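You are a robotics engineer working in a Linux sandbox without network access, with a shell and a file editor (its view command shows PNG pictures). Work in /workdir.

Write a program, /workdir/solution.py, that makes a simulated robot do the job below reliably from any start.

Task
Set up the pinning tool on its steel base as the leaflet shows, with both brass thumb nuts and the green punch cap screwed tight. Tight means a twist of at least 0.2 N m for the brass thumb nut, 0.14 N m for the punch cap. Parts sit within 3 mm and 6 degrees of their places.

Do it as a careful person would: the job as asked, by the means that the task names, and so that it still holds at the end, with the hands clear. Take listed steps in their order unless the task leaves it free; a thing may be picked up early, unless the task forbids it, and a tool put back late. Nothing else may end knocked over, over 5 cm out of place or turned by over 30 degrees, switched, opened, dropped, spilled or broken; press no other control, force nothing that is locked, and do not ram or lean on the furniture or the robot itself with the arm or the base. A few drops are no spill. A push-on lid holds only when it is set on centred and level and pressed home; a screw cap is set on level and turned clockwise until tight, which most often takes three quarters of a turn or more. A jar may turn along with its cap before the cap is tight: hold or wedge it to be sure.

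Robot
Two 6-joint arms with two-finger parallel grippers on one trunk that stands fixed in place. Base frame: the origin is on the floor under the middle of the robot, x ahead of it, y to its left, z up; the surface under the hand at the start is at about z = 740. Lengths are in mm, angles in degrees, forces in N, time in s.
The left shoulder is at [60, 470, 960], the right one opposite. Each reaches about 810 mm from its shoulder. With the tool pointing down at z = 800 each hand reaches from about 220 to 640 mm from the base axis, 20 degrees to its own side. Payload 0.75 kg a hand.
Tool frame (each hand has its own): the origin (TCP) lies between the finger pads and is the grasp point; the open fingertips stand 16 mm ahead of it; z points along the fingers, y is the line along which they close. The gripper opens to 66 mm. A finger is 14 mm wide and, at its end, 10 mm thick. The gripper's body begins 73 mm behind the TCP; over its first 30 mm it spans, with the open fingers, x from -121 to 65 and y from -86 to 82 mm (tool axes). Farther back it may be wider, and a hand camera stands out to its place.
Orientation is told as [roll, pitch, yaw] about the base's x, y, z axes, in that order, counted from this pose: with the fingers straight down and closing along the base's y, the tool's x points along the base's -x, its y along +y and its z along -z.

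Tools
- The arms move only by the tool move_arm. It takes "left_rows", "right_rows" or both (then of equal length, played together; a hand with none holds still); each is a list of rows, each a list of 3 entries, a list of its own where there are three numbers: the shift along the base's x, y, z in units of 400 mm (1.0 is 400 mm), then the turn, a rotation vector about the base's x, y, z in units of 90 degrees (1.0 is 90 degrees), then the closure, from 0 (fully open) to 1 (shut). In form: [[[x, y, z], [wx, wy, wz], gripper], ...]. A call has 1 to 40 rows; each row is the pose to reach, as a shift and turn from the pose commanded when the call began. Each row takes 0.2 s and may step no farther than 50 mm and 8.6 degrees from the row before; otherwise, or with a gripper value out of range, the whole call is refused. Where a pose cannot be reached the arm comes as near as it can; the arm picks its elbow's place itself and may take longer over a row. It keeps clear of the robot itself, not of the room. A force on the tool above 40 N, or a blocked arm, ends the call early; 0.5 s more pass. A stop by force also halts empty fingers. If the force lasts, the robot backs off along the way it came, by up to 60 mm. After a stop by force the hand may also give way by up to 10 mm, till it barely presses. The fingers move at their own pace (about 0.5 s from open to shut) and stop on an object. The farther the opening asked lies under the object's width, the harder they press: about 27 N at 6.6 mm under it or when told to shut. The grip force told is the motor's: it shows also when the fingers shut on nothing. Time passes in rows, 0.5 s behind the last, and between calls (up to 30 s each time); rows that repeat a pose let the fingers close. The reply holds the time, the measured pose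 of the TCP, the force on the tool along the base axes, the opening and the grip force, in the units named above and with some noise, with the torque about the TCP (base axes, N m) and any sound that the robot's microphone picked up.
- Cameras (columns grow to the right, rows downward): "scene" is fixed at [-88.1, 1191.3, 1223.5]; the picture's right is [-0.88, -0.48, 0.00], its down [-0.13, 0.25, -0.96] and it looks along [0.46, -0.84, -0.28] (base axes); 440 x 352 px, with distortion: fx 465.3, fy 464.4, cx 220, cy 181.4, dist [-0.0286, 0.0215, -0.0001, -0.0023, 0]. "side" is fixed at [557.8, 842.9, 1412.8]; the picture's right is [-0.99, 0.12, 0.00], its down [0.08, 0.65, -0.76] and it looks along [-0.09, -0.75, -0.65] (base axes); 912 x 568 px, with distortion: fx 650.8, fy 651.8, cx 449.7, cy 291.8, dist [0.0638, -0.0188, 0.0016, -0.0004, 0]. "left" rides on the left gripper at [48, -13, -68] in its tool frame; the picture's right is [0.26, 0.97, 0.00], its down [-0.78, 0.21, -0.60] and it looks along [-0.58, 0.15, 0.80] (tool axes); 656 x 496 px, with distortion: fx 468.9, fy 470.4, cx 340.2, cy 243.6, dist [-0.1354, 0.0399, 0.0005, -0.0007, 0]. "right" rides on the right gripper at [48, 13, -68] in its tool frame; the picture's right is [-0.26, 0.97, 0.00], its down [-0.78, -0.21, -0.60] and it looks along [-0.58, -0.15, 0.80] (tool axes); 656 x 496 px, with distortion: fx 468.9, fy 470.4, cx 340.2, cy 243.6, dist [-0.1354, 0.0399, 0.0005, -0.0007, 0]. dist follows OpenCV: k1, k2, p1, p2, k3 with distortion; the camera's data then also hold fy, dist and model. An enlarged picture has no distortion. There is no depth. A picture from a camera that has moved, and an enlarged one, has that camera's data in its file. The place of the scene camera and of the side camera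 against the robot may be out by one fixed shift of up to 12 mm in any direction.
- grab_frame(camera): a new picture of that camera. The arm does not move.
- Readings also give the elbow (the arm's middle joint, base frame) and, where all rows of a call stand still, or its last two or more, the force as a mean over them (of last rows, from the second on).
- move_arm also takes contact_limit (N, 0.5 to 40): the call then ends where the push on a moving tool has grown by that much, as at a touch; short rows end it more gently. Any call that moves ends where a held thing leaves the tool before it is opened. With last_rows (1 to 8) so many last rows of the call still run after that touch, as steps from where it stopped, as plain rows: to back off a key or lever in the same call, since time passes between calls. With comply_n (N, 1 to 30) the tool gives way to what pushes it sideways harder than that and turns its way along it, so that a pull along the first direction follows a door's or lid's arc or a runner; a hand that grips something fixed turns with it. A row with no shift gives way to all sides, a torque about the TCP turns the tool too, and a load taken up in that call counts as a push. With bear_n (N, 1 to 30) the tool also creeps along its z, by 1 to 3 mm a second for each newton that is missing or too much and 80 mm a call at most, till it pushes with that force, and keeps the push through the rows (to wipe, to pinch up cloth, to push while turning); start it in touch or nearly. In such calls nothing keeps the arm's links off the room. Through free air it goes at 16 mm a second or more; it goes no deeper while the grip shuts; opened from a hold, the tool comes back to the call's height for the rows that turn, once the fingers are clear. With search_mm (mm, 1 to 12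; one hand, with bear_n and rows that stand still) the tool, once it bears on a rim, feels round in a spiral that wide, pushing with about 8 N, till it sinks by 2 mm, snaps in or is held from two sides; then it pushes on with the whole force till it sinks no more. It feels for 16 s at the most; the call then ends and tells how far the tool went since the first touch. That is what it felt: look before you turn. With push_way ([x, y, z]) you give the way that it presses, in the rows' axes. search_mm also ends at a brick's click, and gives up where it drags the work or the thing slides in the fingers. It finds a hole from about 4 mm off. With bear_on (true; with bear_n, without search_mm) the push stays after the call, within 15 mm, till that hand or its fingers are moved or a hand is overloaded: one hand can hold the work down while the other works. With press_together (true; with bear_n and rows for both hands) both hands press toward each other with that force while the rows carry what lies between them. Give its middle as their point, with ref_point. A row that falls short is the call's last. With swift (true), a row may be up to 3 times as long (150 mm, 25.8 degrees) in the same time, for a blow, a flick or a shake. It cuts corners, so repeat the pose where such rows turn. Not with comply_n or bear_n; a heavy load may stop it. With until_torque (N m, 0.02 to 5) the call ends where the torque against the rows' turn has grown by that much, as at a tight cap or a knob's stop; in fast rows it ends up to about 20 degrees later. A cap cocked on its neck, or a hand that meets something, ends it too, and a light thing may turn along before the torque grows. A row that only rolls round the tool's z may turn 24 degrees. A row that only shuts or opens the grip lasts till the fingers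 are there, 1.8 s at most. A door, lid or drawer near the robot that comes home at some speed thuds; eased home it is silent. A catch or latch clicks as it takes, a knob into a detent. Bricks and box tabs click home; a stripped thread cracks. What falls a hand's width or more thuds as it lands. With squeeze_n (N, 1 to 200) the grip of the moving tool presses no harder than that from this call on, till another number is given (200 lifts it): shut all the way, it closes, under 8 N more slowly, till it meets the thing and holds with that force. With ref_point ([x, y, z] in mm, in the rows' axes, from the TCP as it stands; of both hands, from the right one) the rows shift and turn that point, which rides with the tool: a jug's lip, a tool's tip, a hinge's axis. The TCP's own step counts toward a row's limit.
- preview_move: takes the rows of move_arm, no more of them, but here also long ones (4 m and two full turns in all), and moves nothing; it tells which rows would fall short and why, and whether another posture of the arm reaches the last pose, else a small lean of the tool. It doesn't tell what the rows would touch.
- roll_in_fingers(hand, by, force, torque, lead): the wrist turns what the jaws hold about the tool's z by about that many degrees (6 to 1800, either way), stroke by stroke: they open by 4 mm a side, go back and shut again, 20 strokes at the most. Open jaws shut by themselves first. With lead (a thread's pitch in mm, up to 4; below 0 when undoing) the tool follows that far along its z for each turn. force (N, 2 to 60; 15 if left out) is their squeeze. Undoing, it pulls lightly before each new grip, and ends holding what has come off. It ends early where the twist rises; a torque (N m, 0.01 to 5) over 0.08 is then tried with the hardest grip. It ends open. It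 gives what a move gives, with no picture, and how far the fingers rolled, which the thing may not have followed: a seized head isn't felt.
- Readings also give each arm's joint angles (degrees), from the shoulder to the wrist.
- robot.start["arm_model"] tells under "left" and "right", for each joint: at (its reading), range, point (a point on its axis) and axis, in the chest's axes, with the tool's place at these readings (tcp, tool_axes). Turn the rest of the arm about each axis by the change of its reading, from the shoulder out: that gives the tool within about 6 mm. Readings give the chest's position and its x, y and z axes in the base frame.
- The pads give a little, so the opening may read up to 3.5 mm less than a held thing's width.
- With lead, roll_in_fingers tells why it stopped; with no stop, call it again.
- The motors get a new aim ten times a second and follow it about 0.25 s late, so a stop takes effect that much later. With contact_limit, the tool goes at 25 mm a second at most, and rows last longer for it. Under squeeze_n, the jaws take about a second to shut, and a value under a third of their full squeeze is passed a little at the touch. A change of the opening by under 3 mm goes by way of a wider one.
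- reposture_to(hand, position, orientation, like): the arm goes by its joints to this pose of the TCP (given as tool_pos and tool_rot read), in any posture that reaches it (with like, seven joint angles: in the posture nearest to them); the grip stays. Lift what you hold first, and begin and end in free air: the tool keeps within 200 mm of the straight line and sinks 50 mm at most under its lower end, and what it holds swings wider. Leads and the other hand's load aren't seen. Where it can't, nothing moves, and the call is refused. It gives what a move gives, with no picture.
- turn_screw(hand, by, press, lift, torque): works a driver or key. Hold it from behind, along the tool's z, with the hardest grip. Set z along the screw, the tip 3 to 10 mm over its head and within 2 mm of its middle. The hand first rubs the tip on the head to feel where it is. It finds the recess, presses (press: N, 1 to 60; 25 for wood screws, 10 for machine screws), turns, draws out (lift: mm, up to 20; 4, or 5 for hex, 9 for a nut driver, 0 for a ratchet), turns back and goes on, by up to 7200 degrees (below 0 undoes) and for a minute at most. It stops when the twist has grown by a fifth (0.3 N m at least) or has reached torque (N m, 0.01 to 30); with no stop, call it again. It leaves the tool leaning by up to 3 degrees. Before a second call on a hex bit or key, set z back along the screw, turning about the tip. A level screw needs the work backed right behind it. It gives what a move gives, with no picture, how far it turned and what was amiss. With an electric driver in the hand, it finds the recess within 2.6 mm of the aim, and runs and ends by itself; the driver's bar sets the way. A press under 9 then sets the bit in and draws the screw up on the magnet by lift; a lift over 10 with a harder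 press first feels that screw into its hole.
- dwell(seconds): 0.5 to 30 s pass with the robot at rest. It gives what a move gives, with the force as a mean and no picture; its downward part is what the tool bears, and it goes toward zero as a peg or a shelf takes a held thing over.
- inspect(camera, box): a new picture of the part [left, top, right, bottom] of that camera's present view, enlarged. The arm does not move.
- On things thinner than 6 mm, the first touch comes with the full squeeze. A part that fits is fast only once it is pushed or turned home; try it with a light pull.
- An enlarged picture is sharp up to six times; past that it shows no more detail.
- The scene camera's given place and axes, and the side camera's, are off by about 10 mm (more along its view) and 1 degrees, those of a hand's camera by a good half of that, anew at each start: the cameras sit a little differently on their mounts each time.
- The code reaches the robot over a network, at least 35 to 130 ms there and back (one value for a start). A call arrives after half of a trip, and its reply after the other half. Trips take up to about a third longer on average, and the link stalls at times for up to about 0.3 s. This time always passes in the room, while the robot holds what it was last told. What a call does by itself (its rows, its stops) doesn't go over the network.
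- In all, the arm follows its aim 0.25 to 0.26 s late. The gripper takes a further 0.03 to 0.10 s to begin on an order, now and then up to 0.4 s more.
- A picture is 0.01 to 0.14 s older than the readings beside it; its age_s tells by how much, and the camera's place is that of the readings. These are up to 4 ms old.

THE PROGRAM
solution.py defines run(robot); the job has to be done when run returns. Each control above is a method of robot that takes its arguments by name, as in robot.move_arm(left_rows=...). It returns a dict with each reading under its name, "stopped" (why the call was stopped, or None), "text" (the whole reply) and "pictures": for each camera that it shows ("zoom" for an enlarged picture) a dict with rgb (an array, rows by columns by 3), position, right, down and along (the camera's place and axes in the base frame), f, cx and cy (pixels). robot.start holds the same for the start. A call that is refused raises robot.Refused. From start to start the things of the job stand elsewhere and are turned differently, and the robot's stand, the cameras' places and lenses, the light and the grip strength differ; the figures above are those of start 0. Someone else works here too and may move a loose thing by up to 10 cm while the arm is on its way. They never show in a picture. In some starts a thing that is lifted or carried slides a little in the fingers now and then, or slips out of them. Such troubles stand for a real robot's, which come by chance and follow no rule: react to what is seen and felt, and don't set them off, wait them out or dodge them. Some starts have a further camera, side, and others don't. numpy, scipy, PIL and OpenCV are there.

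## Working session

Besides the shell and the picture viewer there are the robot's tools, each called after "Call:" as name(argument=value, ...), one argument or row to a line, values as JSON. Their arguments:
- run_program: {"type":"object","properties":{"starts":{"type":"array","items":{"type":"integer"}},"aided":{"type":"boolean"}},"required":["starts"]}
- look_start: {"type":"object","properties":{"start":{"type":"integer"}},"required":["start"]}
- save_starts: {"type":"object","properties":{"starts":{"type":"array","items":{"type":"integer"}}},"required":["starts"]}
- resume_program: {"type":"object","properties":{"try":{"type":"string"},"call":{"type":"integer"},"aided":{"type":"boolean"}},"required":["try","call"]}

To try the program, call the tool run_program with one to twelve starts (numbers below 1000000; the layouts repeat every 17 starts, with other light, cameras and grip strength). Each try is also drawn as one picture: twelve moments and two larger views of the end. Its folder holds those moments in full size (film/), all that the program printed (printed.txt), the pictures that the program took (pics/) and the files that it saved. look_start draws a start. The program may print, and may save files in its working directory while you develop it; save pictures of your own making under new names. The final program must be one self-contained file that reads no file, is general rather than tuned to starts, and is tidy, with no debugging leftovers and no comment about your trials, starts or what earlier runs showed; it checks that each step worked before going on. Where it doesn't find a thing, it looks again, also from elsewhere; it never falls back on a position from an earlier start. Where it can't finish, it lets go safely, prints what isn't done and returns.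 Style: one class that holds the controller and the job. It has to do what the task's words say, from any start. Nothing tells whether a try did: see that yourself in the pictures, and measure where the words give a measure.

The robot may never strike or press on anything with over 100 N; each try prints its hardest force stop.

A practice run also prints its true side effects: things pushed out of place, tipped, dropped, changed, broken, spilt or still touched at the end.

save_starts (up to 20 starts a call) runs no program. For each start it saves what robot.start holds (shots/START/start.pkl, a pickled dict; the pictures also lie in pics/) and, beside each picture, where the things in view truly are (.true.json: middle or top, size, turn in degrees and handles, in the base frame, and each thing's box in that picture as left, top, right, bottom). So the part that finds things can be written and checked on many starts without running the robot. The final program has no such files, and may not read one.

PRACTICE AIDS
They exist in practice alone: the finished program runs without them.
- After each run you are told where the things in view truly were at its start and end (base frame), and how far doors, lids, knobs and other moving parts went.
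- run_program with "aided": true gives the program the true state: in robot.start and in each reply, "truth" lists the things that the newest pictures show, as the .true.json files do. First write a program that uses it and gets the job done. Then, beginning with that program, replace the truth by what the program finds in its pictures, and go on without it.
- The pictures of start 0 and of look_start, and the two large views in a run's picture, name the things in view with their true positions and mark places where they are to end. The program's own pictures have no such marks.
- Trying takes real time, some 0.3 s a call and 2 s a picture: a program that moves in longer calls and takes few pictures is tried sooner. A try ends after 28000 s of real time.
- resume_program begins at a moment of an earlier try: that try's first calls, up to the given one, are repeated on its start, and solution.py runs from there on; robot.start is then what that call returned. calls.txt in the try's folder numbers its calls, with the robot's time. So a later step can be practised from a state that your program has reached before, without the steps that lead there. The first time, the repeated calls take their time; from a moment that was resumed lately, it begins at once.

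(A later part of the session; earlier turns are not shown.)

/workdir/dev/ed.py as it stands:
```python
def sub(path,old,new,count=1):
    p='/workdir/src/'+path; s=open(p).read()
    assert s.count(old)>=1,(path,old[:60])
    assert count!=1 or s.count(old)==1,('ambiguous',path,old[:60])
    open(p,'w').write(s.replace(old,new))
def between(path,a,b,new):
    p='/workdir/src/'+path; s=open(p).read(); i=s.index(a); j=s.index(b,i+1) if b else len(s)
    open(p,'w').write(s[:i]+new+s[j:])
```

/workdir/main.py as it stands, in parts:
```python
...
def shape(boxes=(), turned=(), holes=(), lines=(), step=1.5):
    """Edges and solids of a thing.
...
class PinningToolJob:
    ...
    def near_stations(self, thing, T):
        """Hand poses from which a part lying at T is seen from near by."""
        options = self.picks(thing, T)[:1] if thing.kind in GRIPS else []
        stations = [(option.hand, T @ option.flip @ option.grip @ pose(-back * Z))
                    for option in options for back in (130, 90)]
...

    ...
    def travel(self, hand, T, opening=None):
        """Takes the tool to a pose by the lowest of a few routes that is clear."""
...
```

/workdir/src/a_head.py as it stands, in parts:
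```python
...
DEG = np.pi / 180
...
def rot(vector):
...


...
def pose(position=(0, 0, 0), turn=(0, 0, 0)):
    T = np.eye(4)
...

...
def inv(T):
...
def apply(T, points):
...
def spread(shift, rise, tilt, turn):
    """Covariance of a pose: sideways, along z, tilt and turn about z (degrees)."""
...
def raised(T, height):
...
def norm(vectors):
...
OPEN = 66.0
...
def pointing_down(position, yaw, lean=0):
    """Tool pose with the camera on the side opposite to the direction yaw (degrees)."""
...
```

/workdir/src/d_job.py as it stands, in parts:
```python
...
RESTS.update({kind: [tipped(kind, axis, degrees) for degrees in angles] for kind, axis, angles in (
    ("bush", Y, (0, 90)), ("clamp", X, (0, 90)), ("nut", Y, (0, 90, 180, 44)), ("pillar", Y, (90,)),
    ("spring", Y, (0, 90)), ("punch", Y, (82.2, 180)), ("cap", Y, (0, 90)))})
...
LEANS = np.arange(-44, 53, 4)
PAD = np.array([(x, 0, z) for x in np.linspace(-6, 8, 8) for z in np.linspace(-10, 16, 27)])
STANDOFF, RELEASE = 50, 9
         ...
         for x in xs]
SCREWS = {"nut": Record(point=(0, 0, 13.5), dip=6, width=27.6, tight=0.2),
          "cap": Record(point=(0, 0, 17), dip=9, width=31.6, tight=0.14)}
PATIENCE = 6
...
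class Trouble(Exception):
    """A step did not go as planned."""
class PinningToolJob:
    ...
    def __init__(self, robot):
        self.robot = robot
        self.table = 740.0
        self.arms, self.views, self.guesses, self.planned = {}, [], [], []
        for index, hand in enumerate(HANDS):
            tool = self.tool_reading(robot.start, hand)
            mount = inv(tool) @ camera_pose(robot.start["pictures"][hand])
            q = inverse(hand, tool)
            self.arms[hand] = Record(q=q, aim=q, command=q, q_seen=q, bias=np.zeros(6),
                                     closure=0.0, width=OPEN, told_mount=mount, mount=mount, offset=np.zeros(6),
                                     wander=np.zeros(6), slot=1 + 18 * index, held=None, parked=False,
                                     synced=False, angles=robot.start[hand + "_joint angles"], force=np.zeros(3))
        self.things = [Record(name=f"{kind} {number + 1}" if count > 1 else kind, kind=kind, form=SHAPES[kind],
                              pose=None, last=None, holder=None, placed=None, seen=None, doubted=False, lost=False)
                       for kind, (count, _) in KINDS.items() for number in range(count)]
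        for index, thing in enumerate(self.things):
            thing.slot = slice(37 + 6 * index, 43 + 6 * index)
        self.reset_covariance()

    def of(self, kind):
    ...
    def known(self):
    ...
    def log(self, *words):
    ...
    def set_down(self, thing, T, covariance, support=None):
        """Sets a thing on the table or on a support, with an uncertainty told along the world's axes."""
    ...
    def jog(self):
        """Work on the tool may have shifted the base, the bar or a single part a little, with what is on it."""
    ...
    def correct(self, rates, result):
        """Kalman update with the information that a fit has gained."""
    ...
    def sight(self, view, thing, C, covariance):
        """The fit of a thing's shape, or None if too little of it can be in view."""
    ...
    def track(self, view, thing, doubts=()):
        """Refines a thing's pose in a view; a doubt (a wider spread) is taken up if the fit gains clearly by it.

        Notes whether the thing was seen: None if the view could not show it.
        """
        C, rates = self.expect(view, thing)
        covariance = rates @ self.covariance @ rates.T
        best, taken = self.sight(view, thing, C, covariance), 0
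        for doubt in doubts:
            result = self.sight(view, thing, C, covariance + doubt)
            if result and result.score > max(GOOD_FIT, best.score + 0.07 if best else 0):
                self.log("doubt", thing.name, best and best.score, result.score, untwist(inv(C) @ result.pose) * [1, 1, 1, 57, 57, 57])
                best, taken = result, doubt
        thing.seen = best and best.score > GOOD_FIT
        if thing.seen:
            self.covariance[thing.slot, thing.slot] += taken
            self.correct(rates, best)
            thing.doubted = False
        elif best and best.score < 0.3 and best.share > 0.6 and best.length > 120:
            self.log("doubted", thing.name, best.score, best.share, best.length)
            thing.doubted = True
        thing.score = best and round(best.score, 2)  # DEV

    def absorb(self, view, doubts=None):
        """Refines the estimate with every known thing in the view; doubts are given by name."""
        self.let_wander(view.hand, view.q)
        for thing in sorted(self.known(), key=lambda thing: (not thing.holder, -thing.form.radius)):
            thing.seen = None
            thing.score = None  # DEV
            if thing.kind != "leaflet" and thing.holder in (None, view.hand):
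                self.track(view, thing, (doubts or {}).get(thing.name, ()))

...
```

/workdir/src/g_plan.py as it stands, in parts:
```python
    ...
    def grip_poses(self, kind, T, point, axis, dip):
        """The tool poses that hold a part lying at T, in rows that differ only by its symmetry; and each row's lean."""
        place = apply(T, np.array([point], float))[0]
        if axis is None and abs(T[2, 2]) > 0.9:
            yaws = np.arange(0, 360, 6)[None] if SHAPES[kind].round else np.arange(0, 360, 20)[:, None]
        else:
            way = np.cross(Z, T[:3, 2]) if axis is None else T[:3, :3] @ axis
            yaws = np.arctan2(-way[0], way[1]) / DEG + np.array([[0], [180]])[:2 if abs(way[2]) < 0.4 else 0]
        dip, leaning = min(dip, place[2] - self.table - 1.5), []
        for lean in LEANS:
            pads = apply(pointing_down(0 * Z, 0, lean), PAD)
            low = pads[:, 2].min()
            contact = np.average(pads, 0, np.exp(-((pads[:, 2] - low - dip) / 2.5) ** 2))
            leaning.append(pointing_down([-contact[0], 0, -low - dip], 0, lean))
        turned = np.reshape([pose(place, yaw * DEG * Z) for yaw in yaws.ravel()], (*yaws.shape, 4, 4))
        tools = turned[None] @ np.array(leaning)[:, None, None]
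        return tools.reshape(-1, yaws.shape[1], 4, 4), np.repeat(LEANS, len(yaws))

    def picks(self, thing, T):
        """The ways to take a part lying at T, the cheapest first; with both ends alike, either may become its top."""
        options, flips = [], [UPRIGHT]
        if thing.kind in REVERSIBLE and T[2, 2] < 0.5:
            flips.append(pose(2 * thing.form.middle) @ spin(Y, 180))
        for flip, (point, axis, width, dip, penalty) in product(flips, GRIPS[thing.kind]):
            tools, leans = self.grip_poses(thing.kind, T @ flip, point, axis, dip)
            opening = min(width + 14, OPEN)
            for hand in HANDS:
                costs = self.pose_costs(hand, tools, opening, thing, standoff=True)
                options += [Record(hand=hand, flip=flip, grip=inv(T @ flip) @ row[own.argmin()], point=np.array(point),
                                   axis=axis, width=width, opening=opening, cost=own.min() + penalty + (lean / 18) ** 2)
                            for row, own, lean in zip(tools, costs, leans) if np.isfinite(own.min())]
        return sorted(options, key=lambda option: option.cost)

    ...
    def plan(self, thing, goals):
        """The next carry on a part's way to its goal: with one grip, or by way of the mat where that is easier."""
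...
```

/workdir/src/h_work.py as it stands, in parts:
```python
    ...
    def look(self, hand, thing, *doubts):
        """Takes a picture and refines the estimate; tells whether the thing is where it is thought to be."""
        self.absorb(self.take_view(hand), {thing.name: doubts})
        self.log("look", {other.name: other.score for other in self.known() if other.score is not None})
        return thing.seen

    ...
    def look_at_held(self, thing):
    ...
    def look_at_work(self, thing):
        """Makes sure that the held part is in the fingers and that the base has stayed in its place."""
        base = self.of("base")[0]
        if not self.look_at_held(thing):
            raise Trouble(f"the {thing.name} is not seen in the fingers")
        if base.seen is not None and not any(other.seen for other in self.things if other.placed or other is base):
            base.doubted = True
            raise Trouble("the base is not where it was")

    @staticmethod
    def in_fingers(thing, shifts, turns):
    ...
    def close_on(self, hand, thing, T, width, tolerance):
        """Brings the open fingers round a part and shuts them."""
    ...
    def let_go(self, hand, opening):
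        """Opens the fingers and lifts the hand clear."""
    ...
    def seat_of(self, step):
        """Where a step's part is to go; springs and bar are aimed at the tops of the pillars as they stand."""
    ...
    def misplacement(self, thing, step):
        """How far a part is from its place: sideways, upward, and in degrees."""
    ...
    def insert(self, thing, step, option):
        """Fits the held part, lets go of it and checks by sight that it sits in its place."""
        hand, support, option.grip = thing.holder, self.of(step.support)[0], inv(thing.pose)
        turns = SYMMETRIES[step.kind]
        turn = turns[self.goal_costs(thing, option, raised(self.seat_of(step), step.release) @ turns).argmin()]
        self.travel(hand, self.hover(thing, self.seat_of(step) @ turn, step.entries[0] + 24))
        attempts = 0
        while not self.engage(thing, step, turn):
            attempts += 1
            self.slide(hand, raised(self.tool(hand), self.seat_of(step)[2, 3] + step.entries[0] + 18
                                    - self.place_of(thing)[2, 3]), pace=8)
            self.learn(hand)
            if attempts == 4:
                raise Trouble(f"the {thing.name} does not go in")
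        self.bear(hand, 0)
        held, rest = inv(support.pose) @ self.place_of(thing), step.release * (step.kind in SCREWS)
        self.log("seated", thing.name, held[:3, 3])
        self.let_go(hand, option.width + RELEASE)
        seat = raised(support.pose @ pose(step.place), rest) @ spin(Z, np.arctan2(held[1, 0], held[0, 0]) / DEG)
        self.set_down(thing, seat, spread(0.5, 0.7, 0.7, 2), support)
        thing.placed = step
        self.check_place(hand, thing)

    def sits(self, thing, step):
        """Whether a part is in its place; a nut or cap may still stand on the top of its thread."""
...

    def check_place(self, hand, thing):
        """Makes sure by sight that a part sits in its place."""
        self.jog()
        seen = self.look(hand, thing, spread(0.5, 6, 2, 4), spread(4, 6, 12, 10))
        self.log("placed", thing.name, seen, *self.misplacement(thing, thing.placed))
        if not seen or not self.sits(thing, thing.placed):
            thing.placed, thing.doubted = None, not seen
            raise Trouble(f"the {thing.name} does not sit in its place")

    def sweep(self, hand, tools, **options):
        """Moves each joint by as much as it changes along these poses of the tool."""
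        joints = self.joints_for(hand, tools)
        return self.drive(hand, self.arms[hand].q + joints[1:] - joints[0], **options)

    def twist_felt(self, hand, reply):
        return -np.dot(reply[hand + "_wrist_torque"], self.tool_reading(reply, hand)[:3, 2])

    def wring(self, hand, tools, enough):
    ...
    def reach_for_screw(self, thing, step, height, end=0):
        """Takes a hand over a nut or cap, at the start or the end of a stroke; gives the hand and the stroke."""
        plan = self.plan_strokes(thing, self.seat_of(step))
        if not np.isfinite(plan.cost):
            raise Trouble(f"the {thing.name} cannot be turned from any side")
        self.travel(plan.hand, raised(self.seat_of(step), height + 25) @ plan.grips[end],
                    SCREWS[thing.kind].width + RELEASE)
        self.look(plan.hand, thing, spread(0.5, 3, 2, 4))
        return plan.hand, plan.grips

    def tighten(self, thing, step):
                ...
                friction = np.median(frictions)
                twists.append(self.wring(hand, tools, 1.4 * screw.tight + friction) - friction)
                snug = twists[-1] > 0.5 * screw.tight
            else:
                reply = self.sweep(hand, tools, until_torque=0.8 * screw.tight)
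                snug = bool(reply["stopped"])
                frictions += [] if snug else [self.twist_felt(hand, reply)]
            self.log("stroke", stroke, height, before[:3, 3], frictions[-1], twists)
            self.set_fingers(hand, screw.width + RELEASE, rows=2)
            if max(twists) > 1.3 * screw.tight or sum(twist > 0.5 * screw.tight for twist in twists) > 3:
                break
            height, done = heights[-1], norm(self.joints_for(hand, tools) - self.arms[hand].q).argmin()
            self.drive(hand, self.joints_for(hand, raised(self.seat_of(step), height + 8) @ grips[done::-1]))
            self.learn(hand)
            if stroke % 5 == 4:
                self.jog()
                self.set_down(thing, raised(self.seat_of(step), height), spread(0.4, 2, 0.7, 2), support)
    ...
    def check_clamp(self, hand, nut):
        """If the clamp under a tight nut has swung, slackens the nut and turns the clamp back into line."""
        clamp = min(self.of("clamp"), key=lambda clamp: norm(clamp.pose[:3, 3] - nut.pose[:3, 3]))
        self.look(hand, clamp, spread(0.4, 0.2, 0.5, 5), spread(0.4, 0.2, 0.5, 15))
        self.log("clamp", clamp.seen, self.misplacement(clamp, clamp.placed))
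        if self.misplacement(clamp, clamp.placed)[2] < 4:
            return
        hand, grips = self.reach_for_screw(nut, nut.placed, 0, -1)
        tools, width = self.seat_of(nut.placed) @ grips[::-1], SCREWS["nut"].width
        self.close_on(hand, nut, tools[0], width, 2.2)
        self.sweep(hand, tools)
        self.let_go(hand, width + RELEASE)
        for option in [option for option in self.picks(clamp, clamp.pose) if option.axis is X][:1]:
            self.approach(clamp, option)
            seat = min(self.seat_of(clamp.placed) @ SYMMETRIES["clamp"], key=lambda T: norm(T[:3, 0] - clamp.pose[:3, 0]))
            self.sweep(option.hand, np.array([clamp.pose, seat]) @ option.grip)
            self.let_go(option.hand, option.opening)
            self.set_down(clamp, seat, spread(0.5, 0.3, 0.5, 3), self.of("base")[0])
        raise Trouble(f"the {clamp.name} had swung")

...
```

```bash
cd /workdir/dev; python3 - <<'E'
from ed import *
# strokes open wider
sub('d_job.py','''SCREWS = {"nut": Record(point=(0, 0, 13.5), dip=6, width=27.6, tight=0.2),
          "cap": Record(point=(0, 0, 17), dip=9, width=31.6, tight=0.14)}''','''SCREWS = {"nut": Record(point=(0, 0, 13.5), dip=6, width=27.6, opening=43, tight=0.2),
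          "cap": Record(point=(0, 0, 17), dip=9, width=31.6, opening=47, tight=0.14)}''')
sub('g_plan.py','screw.width + RELEASE','screw.opening')
sub('h_work.py','screw.width + RELEASE','screw.opening',2)
sub('h_work.py','''        self.travel(plan.hand, raised(self.seat_of(step), height + 25) @ plan.grips[end],
                    SCREWS[thing.kind].width + RELEASE)''','''        self.travel(plan.hand, raised(self.seat_of(step), height + 25) @ plan.grips[end], SCREWS[thing.kind].opening)''')
sub('h_work.py','''        tools, width = self.seat_of(nut.placed) @ grips[::-1], SCREWS["nut"].width
        self.close_on(hand, nut, tools[0], width, 2.2)
        self.sweep(hand, tools)
        self.let_go(hand, width + RELEASE)
''','''        tools, screw = self.seat_of(nut.placed) @ grips[::-1], SCREWS["nut"]
        self.close_on(hand, nut, tools[0], screw.width, 2.2)
        self.sweep(hand, tools)
        self.let_go(hand, screw.opening)
''')
# second looks
between('h_work.py','    def check_place(','    def sweep(','''    def check_place(self, hand, thing):
        """Makes sure by sight, if need be from elsewhere too, that a part sits in its place."""
        support = self.of(thing.placed.support)[0]
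        place, stations = inv(support.pose) @ thing.pose, self.near_stations(thing, thing.pose)
        self.jog()
        while not (self.look(hand, thing, spread(0.5, 6, 2, 4), spread(4, 6, 12, 10)) and self.sits(thing, thing.placed)):
            self.log("unsure", thing.name, thing.seen, *self.misplacement(thing, thing.placed))
            if not stations:
                thing.placed, thing.doubted = None, not thing.seen
                raise Trouble(f"the {thing.name} does not sit in its place")
            self.set_down(thing, support.pose @ place, spread(0.5, 0.7, 0.7, 2), support)
            hand, T = stations.pop(0)
            self.travel(hand, T, OPEN)
        self.log("placed", thing.name, thing.seen, *self.misplacement(thing, thing.placed))
        return hand

''')
sub('h_work.py','''        self.check_place(hand, thing)
        if max(twists)''','''        hand = self.check_place(hand, thing)
        if max(twists)''')
sub('d_job.py','''        for doubt in doubts:
            result = self.sight(view, thing, C, covariance + doubt)
            if result and result.score > max(GOOD_FIT, best.score + 0.07 if best else 0):''','''        for doubt in doubts if best else ():
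            result = self.sight(view, thing, C, covariance + doubt)
            if result and result.score > max(GOOD_FIT, best.score + 0.07):''')
between('d_job.py','        thing.seen = best and','    def absorb(','''        thing.score = best.score if best else 0
        if thing.score > GOOD_FIT:
            self.covariance[thing.slot, thing.slot] += taken
            self.correct(rates, best)
            thing.doubted = False
        elif best and best.score < 0.3 and (best.share > 0.6 and best.length > 120 or best.length > 600):
            self.log("doubted", thing.name, best.score, best.share, best.length)
            thing.doubted = True

''')
sub('d_job.py','''        """Refines a thing's pose in a view; a doubt (a wider spread) is taken up if the fit gains clearly by it.

        Notes whether the thing was seen: None if the view could not show it.
        """''','''        """Refines a thing's pose in a view; a doubt (a wider spread) is taken up if the fit gains clearly by it."""''')
sub('d_job.py','''            thing.seen = None
            thing.score = None  # DEV
''','''            thing.score = 0
''')
sub('d_job.py','seen=None, doubted=False','score=0, doubted=False')
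sub('h_work.py','''{other.name: other.score for other in self.known() if other.score is not None})
        return thing.seen''','''{other.name: round(other.score, 2) for other in self.known() if other.score})
        return thing.score > GOOD_FIT''')
sub('h_work.py','thing.name, thing.seen,','thing.name, thing.score > GOOD_FIT,',2)
sub('h_work.py','None, not thing.seen','None, thing.score < GOOD_FIT')
sub('h_work.py','"clamp", clamp.seen','"clamp", clamp.score')
between('h_work.py','        base = self.of("base")[0]\n        if not self.look_at_held','    @staticmethod','''        if not self.look_at_held(thing):
            raise Trouble(f"the {thing.name} is not seen in the fingers")
        if self.of("base")[0].doubted:
            raise Trouble("the base is not where it was")

''')
# general grips
between('g_plan.py','        place = apply(T, np.array([point], float))[0]\n        if axis is None','    def picks(','''        place, leaning = apply(T, np.array([point], float))[0], []
        if axis is None and abs(T[2, 2]) > 0.97:
            ways = np.array([[rot(yaw * DEG * Z) @ Y for yaw in range(0, 360, 6)]])
        else:
            way = np.cross(Z, T[:3, 2]) / norm(T[:2, 2]) if axis is None else T[:3, :3] @ axis
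            ways = np.array([[way], [-way]])[:2 if abs(way[2]) < 0.6 else 0]
        ways = ways if SHAPES[kind].round else ways.reshape(-1, 1, 3)[::1 if len(ways) > 1 else 3]
        level = np.cross(ways, Z) / norm(ways[..., :2])[..., None]
        frames = np.tile(pose(place), (*ways.shape[:2], 1, 1))
        frames[..., :3, :3] = np.stack([level, ways, np.cross(level, ways)], -1)
        dip = min(dip, place[2] - apply(T, SHAPES[kind].edges[:, :3])[:, 2].min() - 1.5)
        for lean in LEANS:
            pads = apply(pointing_down(0 * Z, 0, lean), PAD)
            low = pads[:, 2].min()
            contact = np.average(pads, 0, np.exp(-((pads[:, 2] - low - dip) / 2.5) ** 2))
            leaning.append(pointing_down([-contact[0], 0, -low - dip], 0, lean))
        tools = frames @ np.array(leaning)[:, None, None]
        return tools.reshape(-1, ways.shape[1], 4, 4), np.repeat(LEANS, len(ways))

''')
sub('d_job.py','("pillar", Y, (90,))','("pillar", Y, (90, 0))')
E
grep -n "def own_axes" -A4 ../src/a_head.py; grep -n "own_axes" ../src/*.py
```

```text
66:def own_axes(T):
67-    """Turns a twist told along the world's axes into one along the pose's own."""
68-    return np.kron(np.eye(2), T[:3, :3].T)
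69-
70-
../src/a_head.py:66:def own_axes(T):
../src/d_job.py:123:        own, rates = own_axes(T), np.zeros((6, len(self.covariance)))
../src/e_find.py:39:        own = own_axes(T)
../src/h_work.py:11:        own = own_axes(thing.pose)
```

```bash
cd /workdir; wc -l src/*.py; ls dev; cat src/a_head.py
```

```text
  143 src/a_head.py
  167 src/b_shapes.py
  201 src/c_pictures.py
  291 src/d_job.py
  230 src/e_find.py
  221 src/f_move.py
  148 src/g_plan.py
  403 src/h_work.py
 1804 total
__pycache__
attrs.py
basefit.pkl
basefit10.pkl
basefit9.pkl
build.py
cal.pkl
ck.py
ed.py
fitkin.py
fresh.py
geo.py
harness.py
held.py
jt.py
jumps.py
kin.py
layouts.py
lg.sh
lib0.py
looks.py
mont.py
off.py
plot.py
sag.py
sag2.py
sag3.py
stat.py
t1.py
t10.py
t11.py
t2.py
t3.py
t4.py
t5.py
t6.py
t7.py
t8.py
t9.py
tr.py
u1.py
u10.py
u11.py
u2.py
u3.py
u4.py
u5.py
u6.py
u7.py
u8.py
u9.py
v1.py
vis0.py
w1.py
w2.py
x1.py
x2.py
y1.py
"""Sets up the pinning tool on its base, guided by the two hand cameras.

Known shapes are fitted to the edges in the pictures. One Kalman filter holds the pose of
every thing together with the errors of the joints and of the camera mounts. Each part is
picked up, measured in the fingers, brought over its place, felt in and checked.
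Lengths are in mm; angles are in radians unless a name or a comment says degrees.
"""
from contextlib import suppress
from itertools import product
from types import SimpleNamespace as Record

import cv2
import numpy as np

DEG = np.pi / 180
HANDS = ("left", "right")
X, Y, Z = np.eye(3)

# ---------------------------------------------------------------- rigid motions


def rot(vector):
    return cv2.Rodrigues(np.array(vector, float))[0]


def unrot(matrix):
    return cv2.Rodrigues(np.ascontiguousarray(matrix))[0].ravel()


def pose(position=(0, 0, 0), turn=(0, 0, 0)):
    T = np.eye(4)
    T[:3, :3], T[:3, 3] = rot(turn), position
    return T


def spin(axis, degrees):
    return pose(turn=axis * degrees * DEG)


def twist(six):
    return pose(six[:3], six[3:])


def untwist(T):
    return np.r_[T[:3, 3], unrot(T[:3, :3])]


def inv(T):
    return np.linalg.inv(T)


def apply(T, points):
    return points @ np.swapaxes(T[..., :3, :3], -1, -2) + T[..., None, :3, 3]


def adjoint(T):
    R = T[:3, :3]
    return np.block([[R, np.cross(T[:3, 3], R.T).T], [np.zeros((3, 3)), R]])


def spread(shift, rise, tilt, turn):
    """Covariance of a pose: sideways, along z, tilt and turn about z (degrees)."""
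    return np.diag(np.square([shift, shift, rise, tilt * DEG, tilt * DEG, turn * DEG]))


def own_axes(T):
    """Turns a twist told along the world's axes into one along the pose's own."""
    return np.kron(np.eye(2), T[:3, :3].T)


def raised(T, height):
    return pose(height * Z) @ T


def norm(vectors):
    return np.sqrt(np.einsum("...i,...i", vectors, vectors))


# ---------------------------------------------------------------- the arms

SHOULDER = {"left": np.array([60.0, 470.0, 960.0]), "right": np.array([60.0, -470.0, 960.0])}
UPPER_ARM, FOREARM, WRIST = np.array([59.55, 0, 300]), 300.0, 199.74
JOINT_AXES = (Z, Y, Y, Z, Y, Z)
JOINT_LOW = np.radians([-110, -60, 29, -100, 12, -170])
JOINT_HIGH = np.radians([110, 68.5, 165, 100, 121, 170])
JOINT_STOP = np.radians([174, 69.9, 177, 174, 125.5, 174.5])
SLACK = np.radians([0.28, 0.65, 0.45, 0.06, 0.06, 0.3])
SAG = np.array([0, 10, 5.3, 0, 1, 0])
STIFFNESS = np.array([250, 250, 227, 57, 57, 57]) * 1000.0
WANDER = 0.08 * DEG
OPEN = 66.0
DOWN = np.diag([-1.0, 1, -1, 1])


def chain(hand, q):
    """The tool's pose, and a point on and the direction of each joint's axis."""
    T, points, axes = pose(SHOULDER[hand]), [], []
    for angle, axis, link in zip(q, JOINT_AXES, (0 * Z, 0 * Z, UPPER_ARM, FOREARM * Z, 0 * Z, 0 * Z)):
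        T = T @ pose(link, axis * angle)
        points.append(T[:3, 3])
        axes.append(T[:3, :3] @ axis)
    return T @ pose(WRIST * Z), np.array(points), np.array(axes)


def forward(hand, q):
    return chain(hand, q)[0]


def inverse(hand, T):
    """Joint angles for one tool pose or a stack of them; out of reach gives a straight arm."""
    R = T[..., :3, :3]
    wrist = T[..., :3, 3] - WRIST * R[..., 2] - SHOULDER[hand]
    upper, kink = norm(UPPER_ARM), np.arctan2(UPPER_ARM[0], UPPER_ARM[2])
    waist = np.arctan2(wrist[..., 1], wrist[..., 0])
    bend = np.arccos(np.clip((norm(wrist) ** 2 - upper**2 - FOREARM**2) / (2 * upper * FOREARM), -1, 1))
    lean = np.arctan2(norm(wrist[..., :2]), wrist[..., 2])
    lean = lean - np.arctan2(FOREARM * np.sin(bend), upper + FOREARM * np.cos(bend))
    cw, sw, cp, sp = np.cos(waist), np.sin(waist), np.cos(lean + bend), np.sin(lean + bend)
    axes = np.array([[cw * cp, sw * cp, -sp], [-sw, cw, 0 * cw], [cw * sp, sw * sp, cp]])
    M = np.moveaxis(axes, (0, 1), (-2, -1)) @ R
    return np.stack([waist, lean - kink, bend + kink, np.arctan2(M[..., 1, 2], M[..., 0, 2]),
                     np.arccos(np.clip(M[..., 2, 2], -1, 1)), np.arctan2(M[..., 2, 1], -M[..., 2, 0])], -1)


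def within_limits(q, beyond=0):
    return ((q > JOINT_LOW - beyond) & (q < JOINT_HIGH + beyond)).all(-1)


def hand_balls(hand, opening):
    """The hand as balls (x, y, z, radius) in the tool's frame; the first twelve are the fingertips."""
    finger = ((10, 2.5, 5, 5), (4, 4, 5, 5), (-3, 6, 6, 6), (-13, 8, 10, 8), (-25, 11, 13, 10), (-40, 13, 17, 14),
              (-60, 13, 17, 16))
    return np.array([(a * x, b * (opening / 2 + y), z, r) for z, x, y, r in finger for a in (-1, 1) for b in (-1, 1)]
                    + [(x, y, -89, 18) for x in (-24, 17) for y in range(-70, 71, 28)]
                    + [(51, -13 if hand == "left" else 13, -85, 19), (-60, 0, -118, 30), (-95, 0, -118, 30)]
                    + [(0, 0, z, 40) for z in (-130, -165, -200)], float)


def pointing_down(position, yaw, lean=0):
    """Tool pose with the camera on the side opposite to the direction yaw (degrees)."""
    return pose(position) @ spin(Z, yaw) @ spin(Y, -lean) @ DOWN
```

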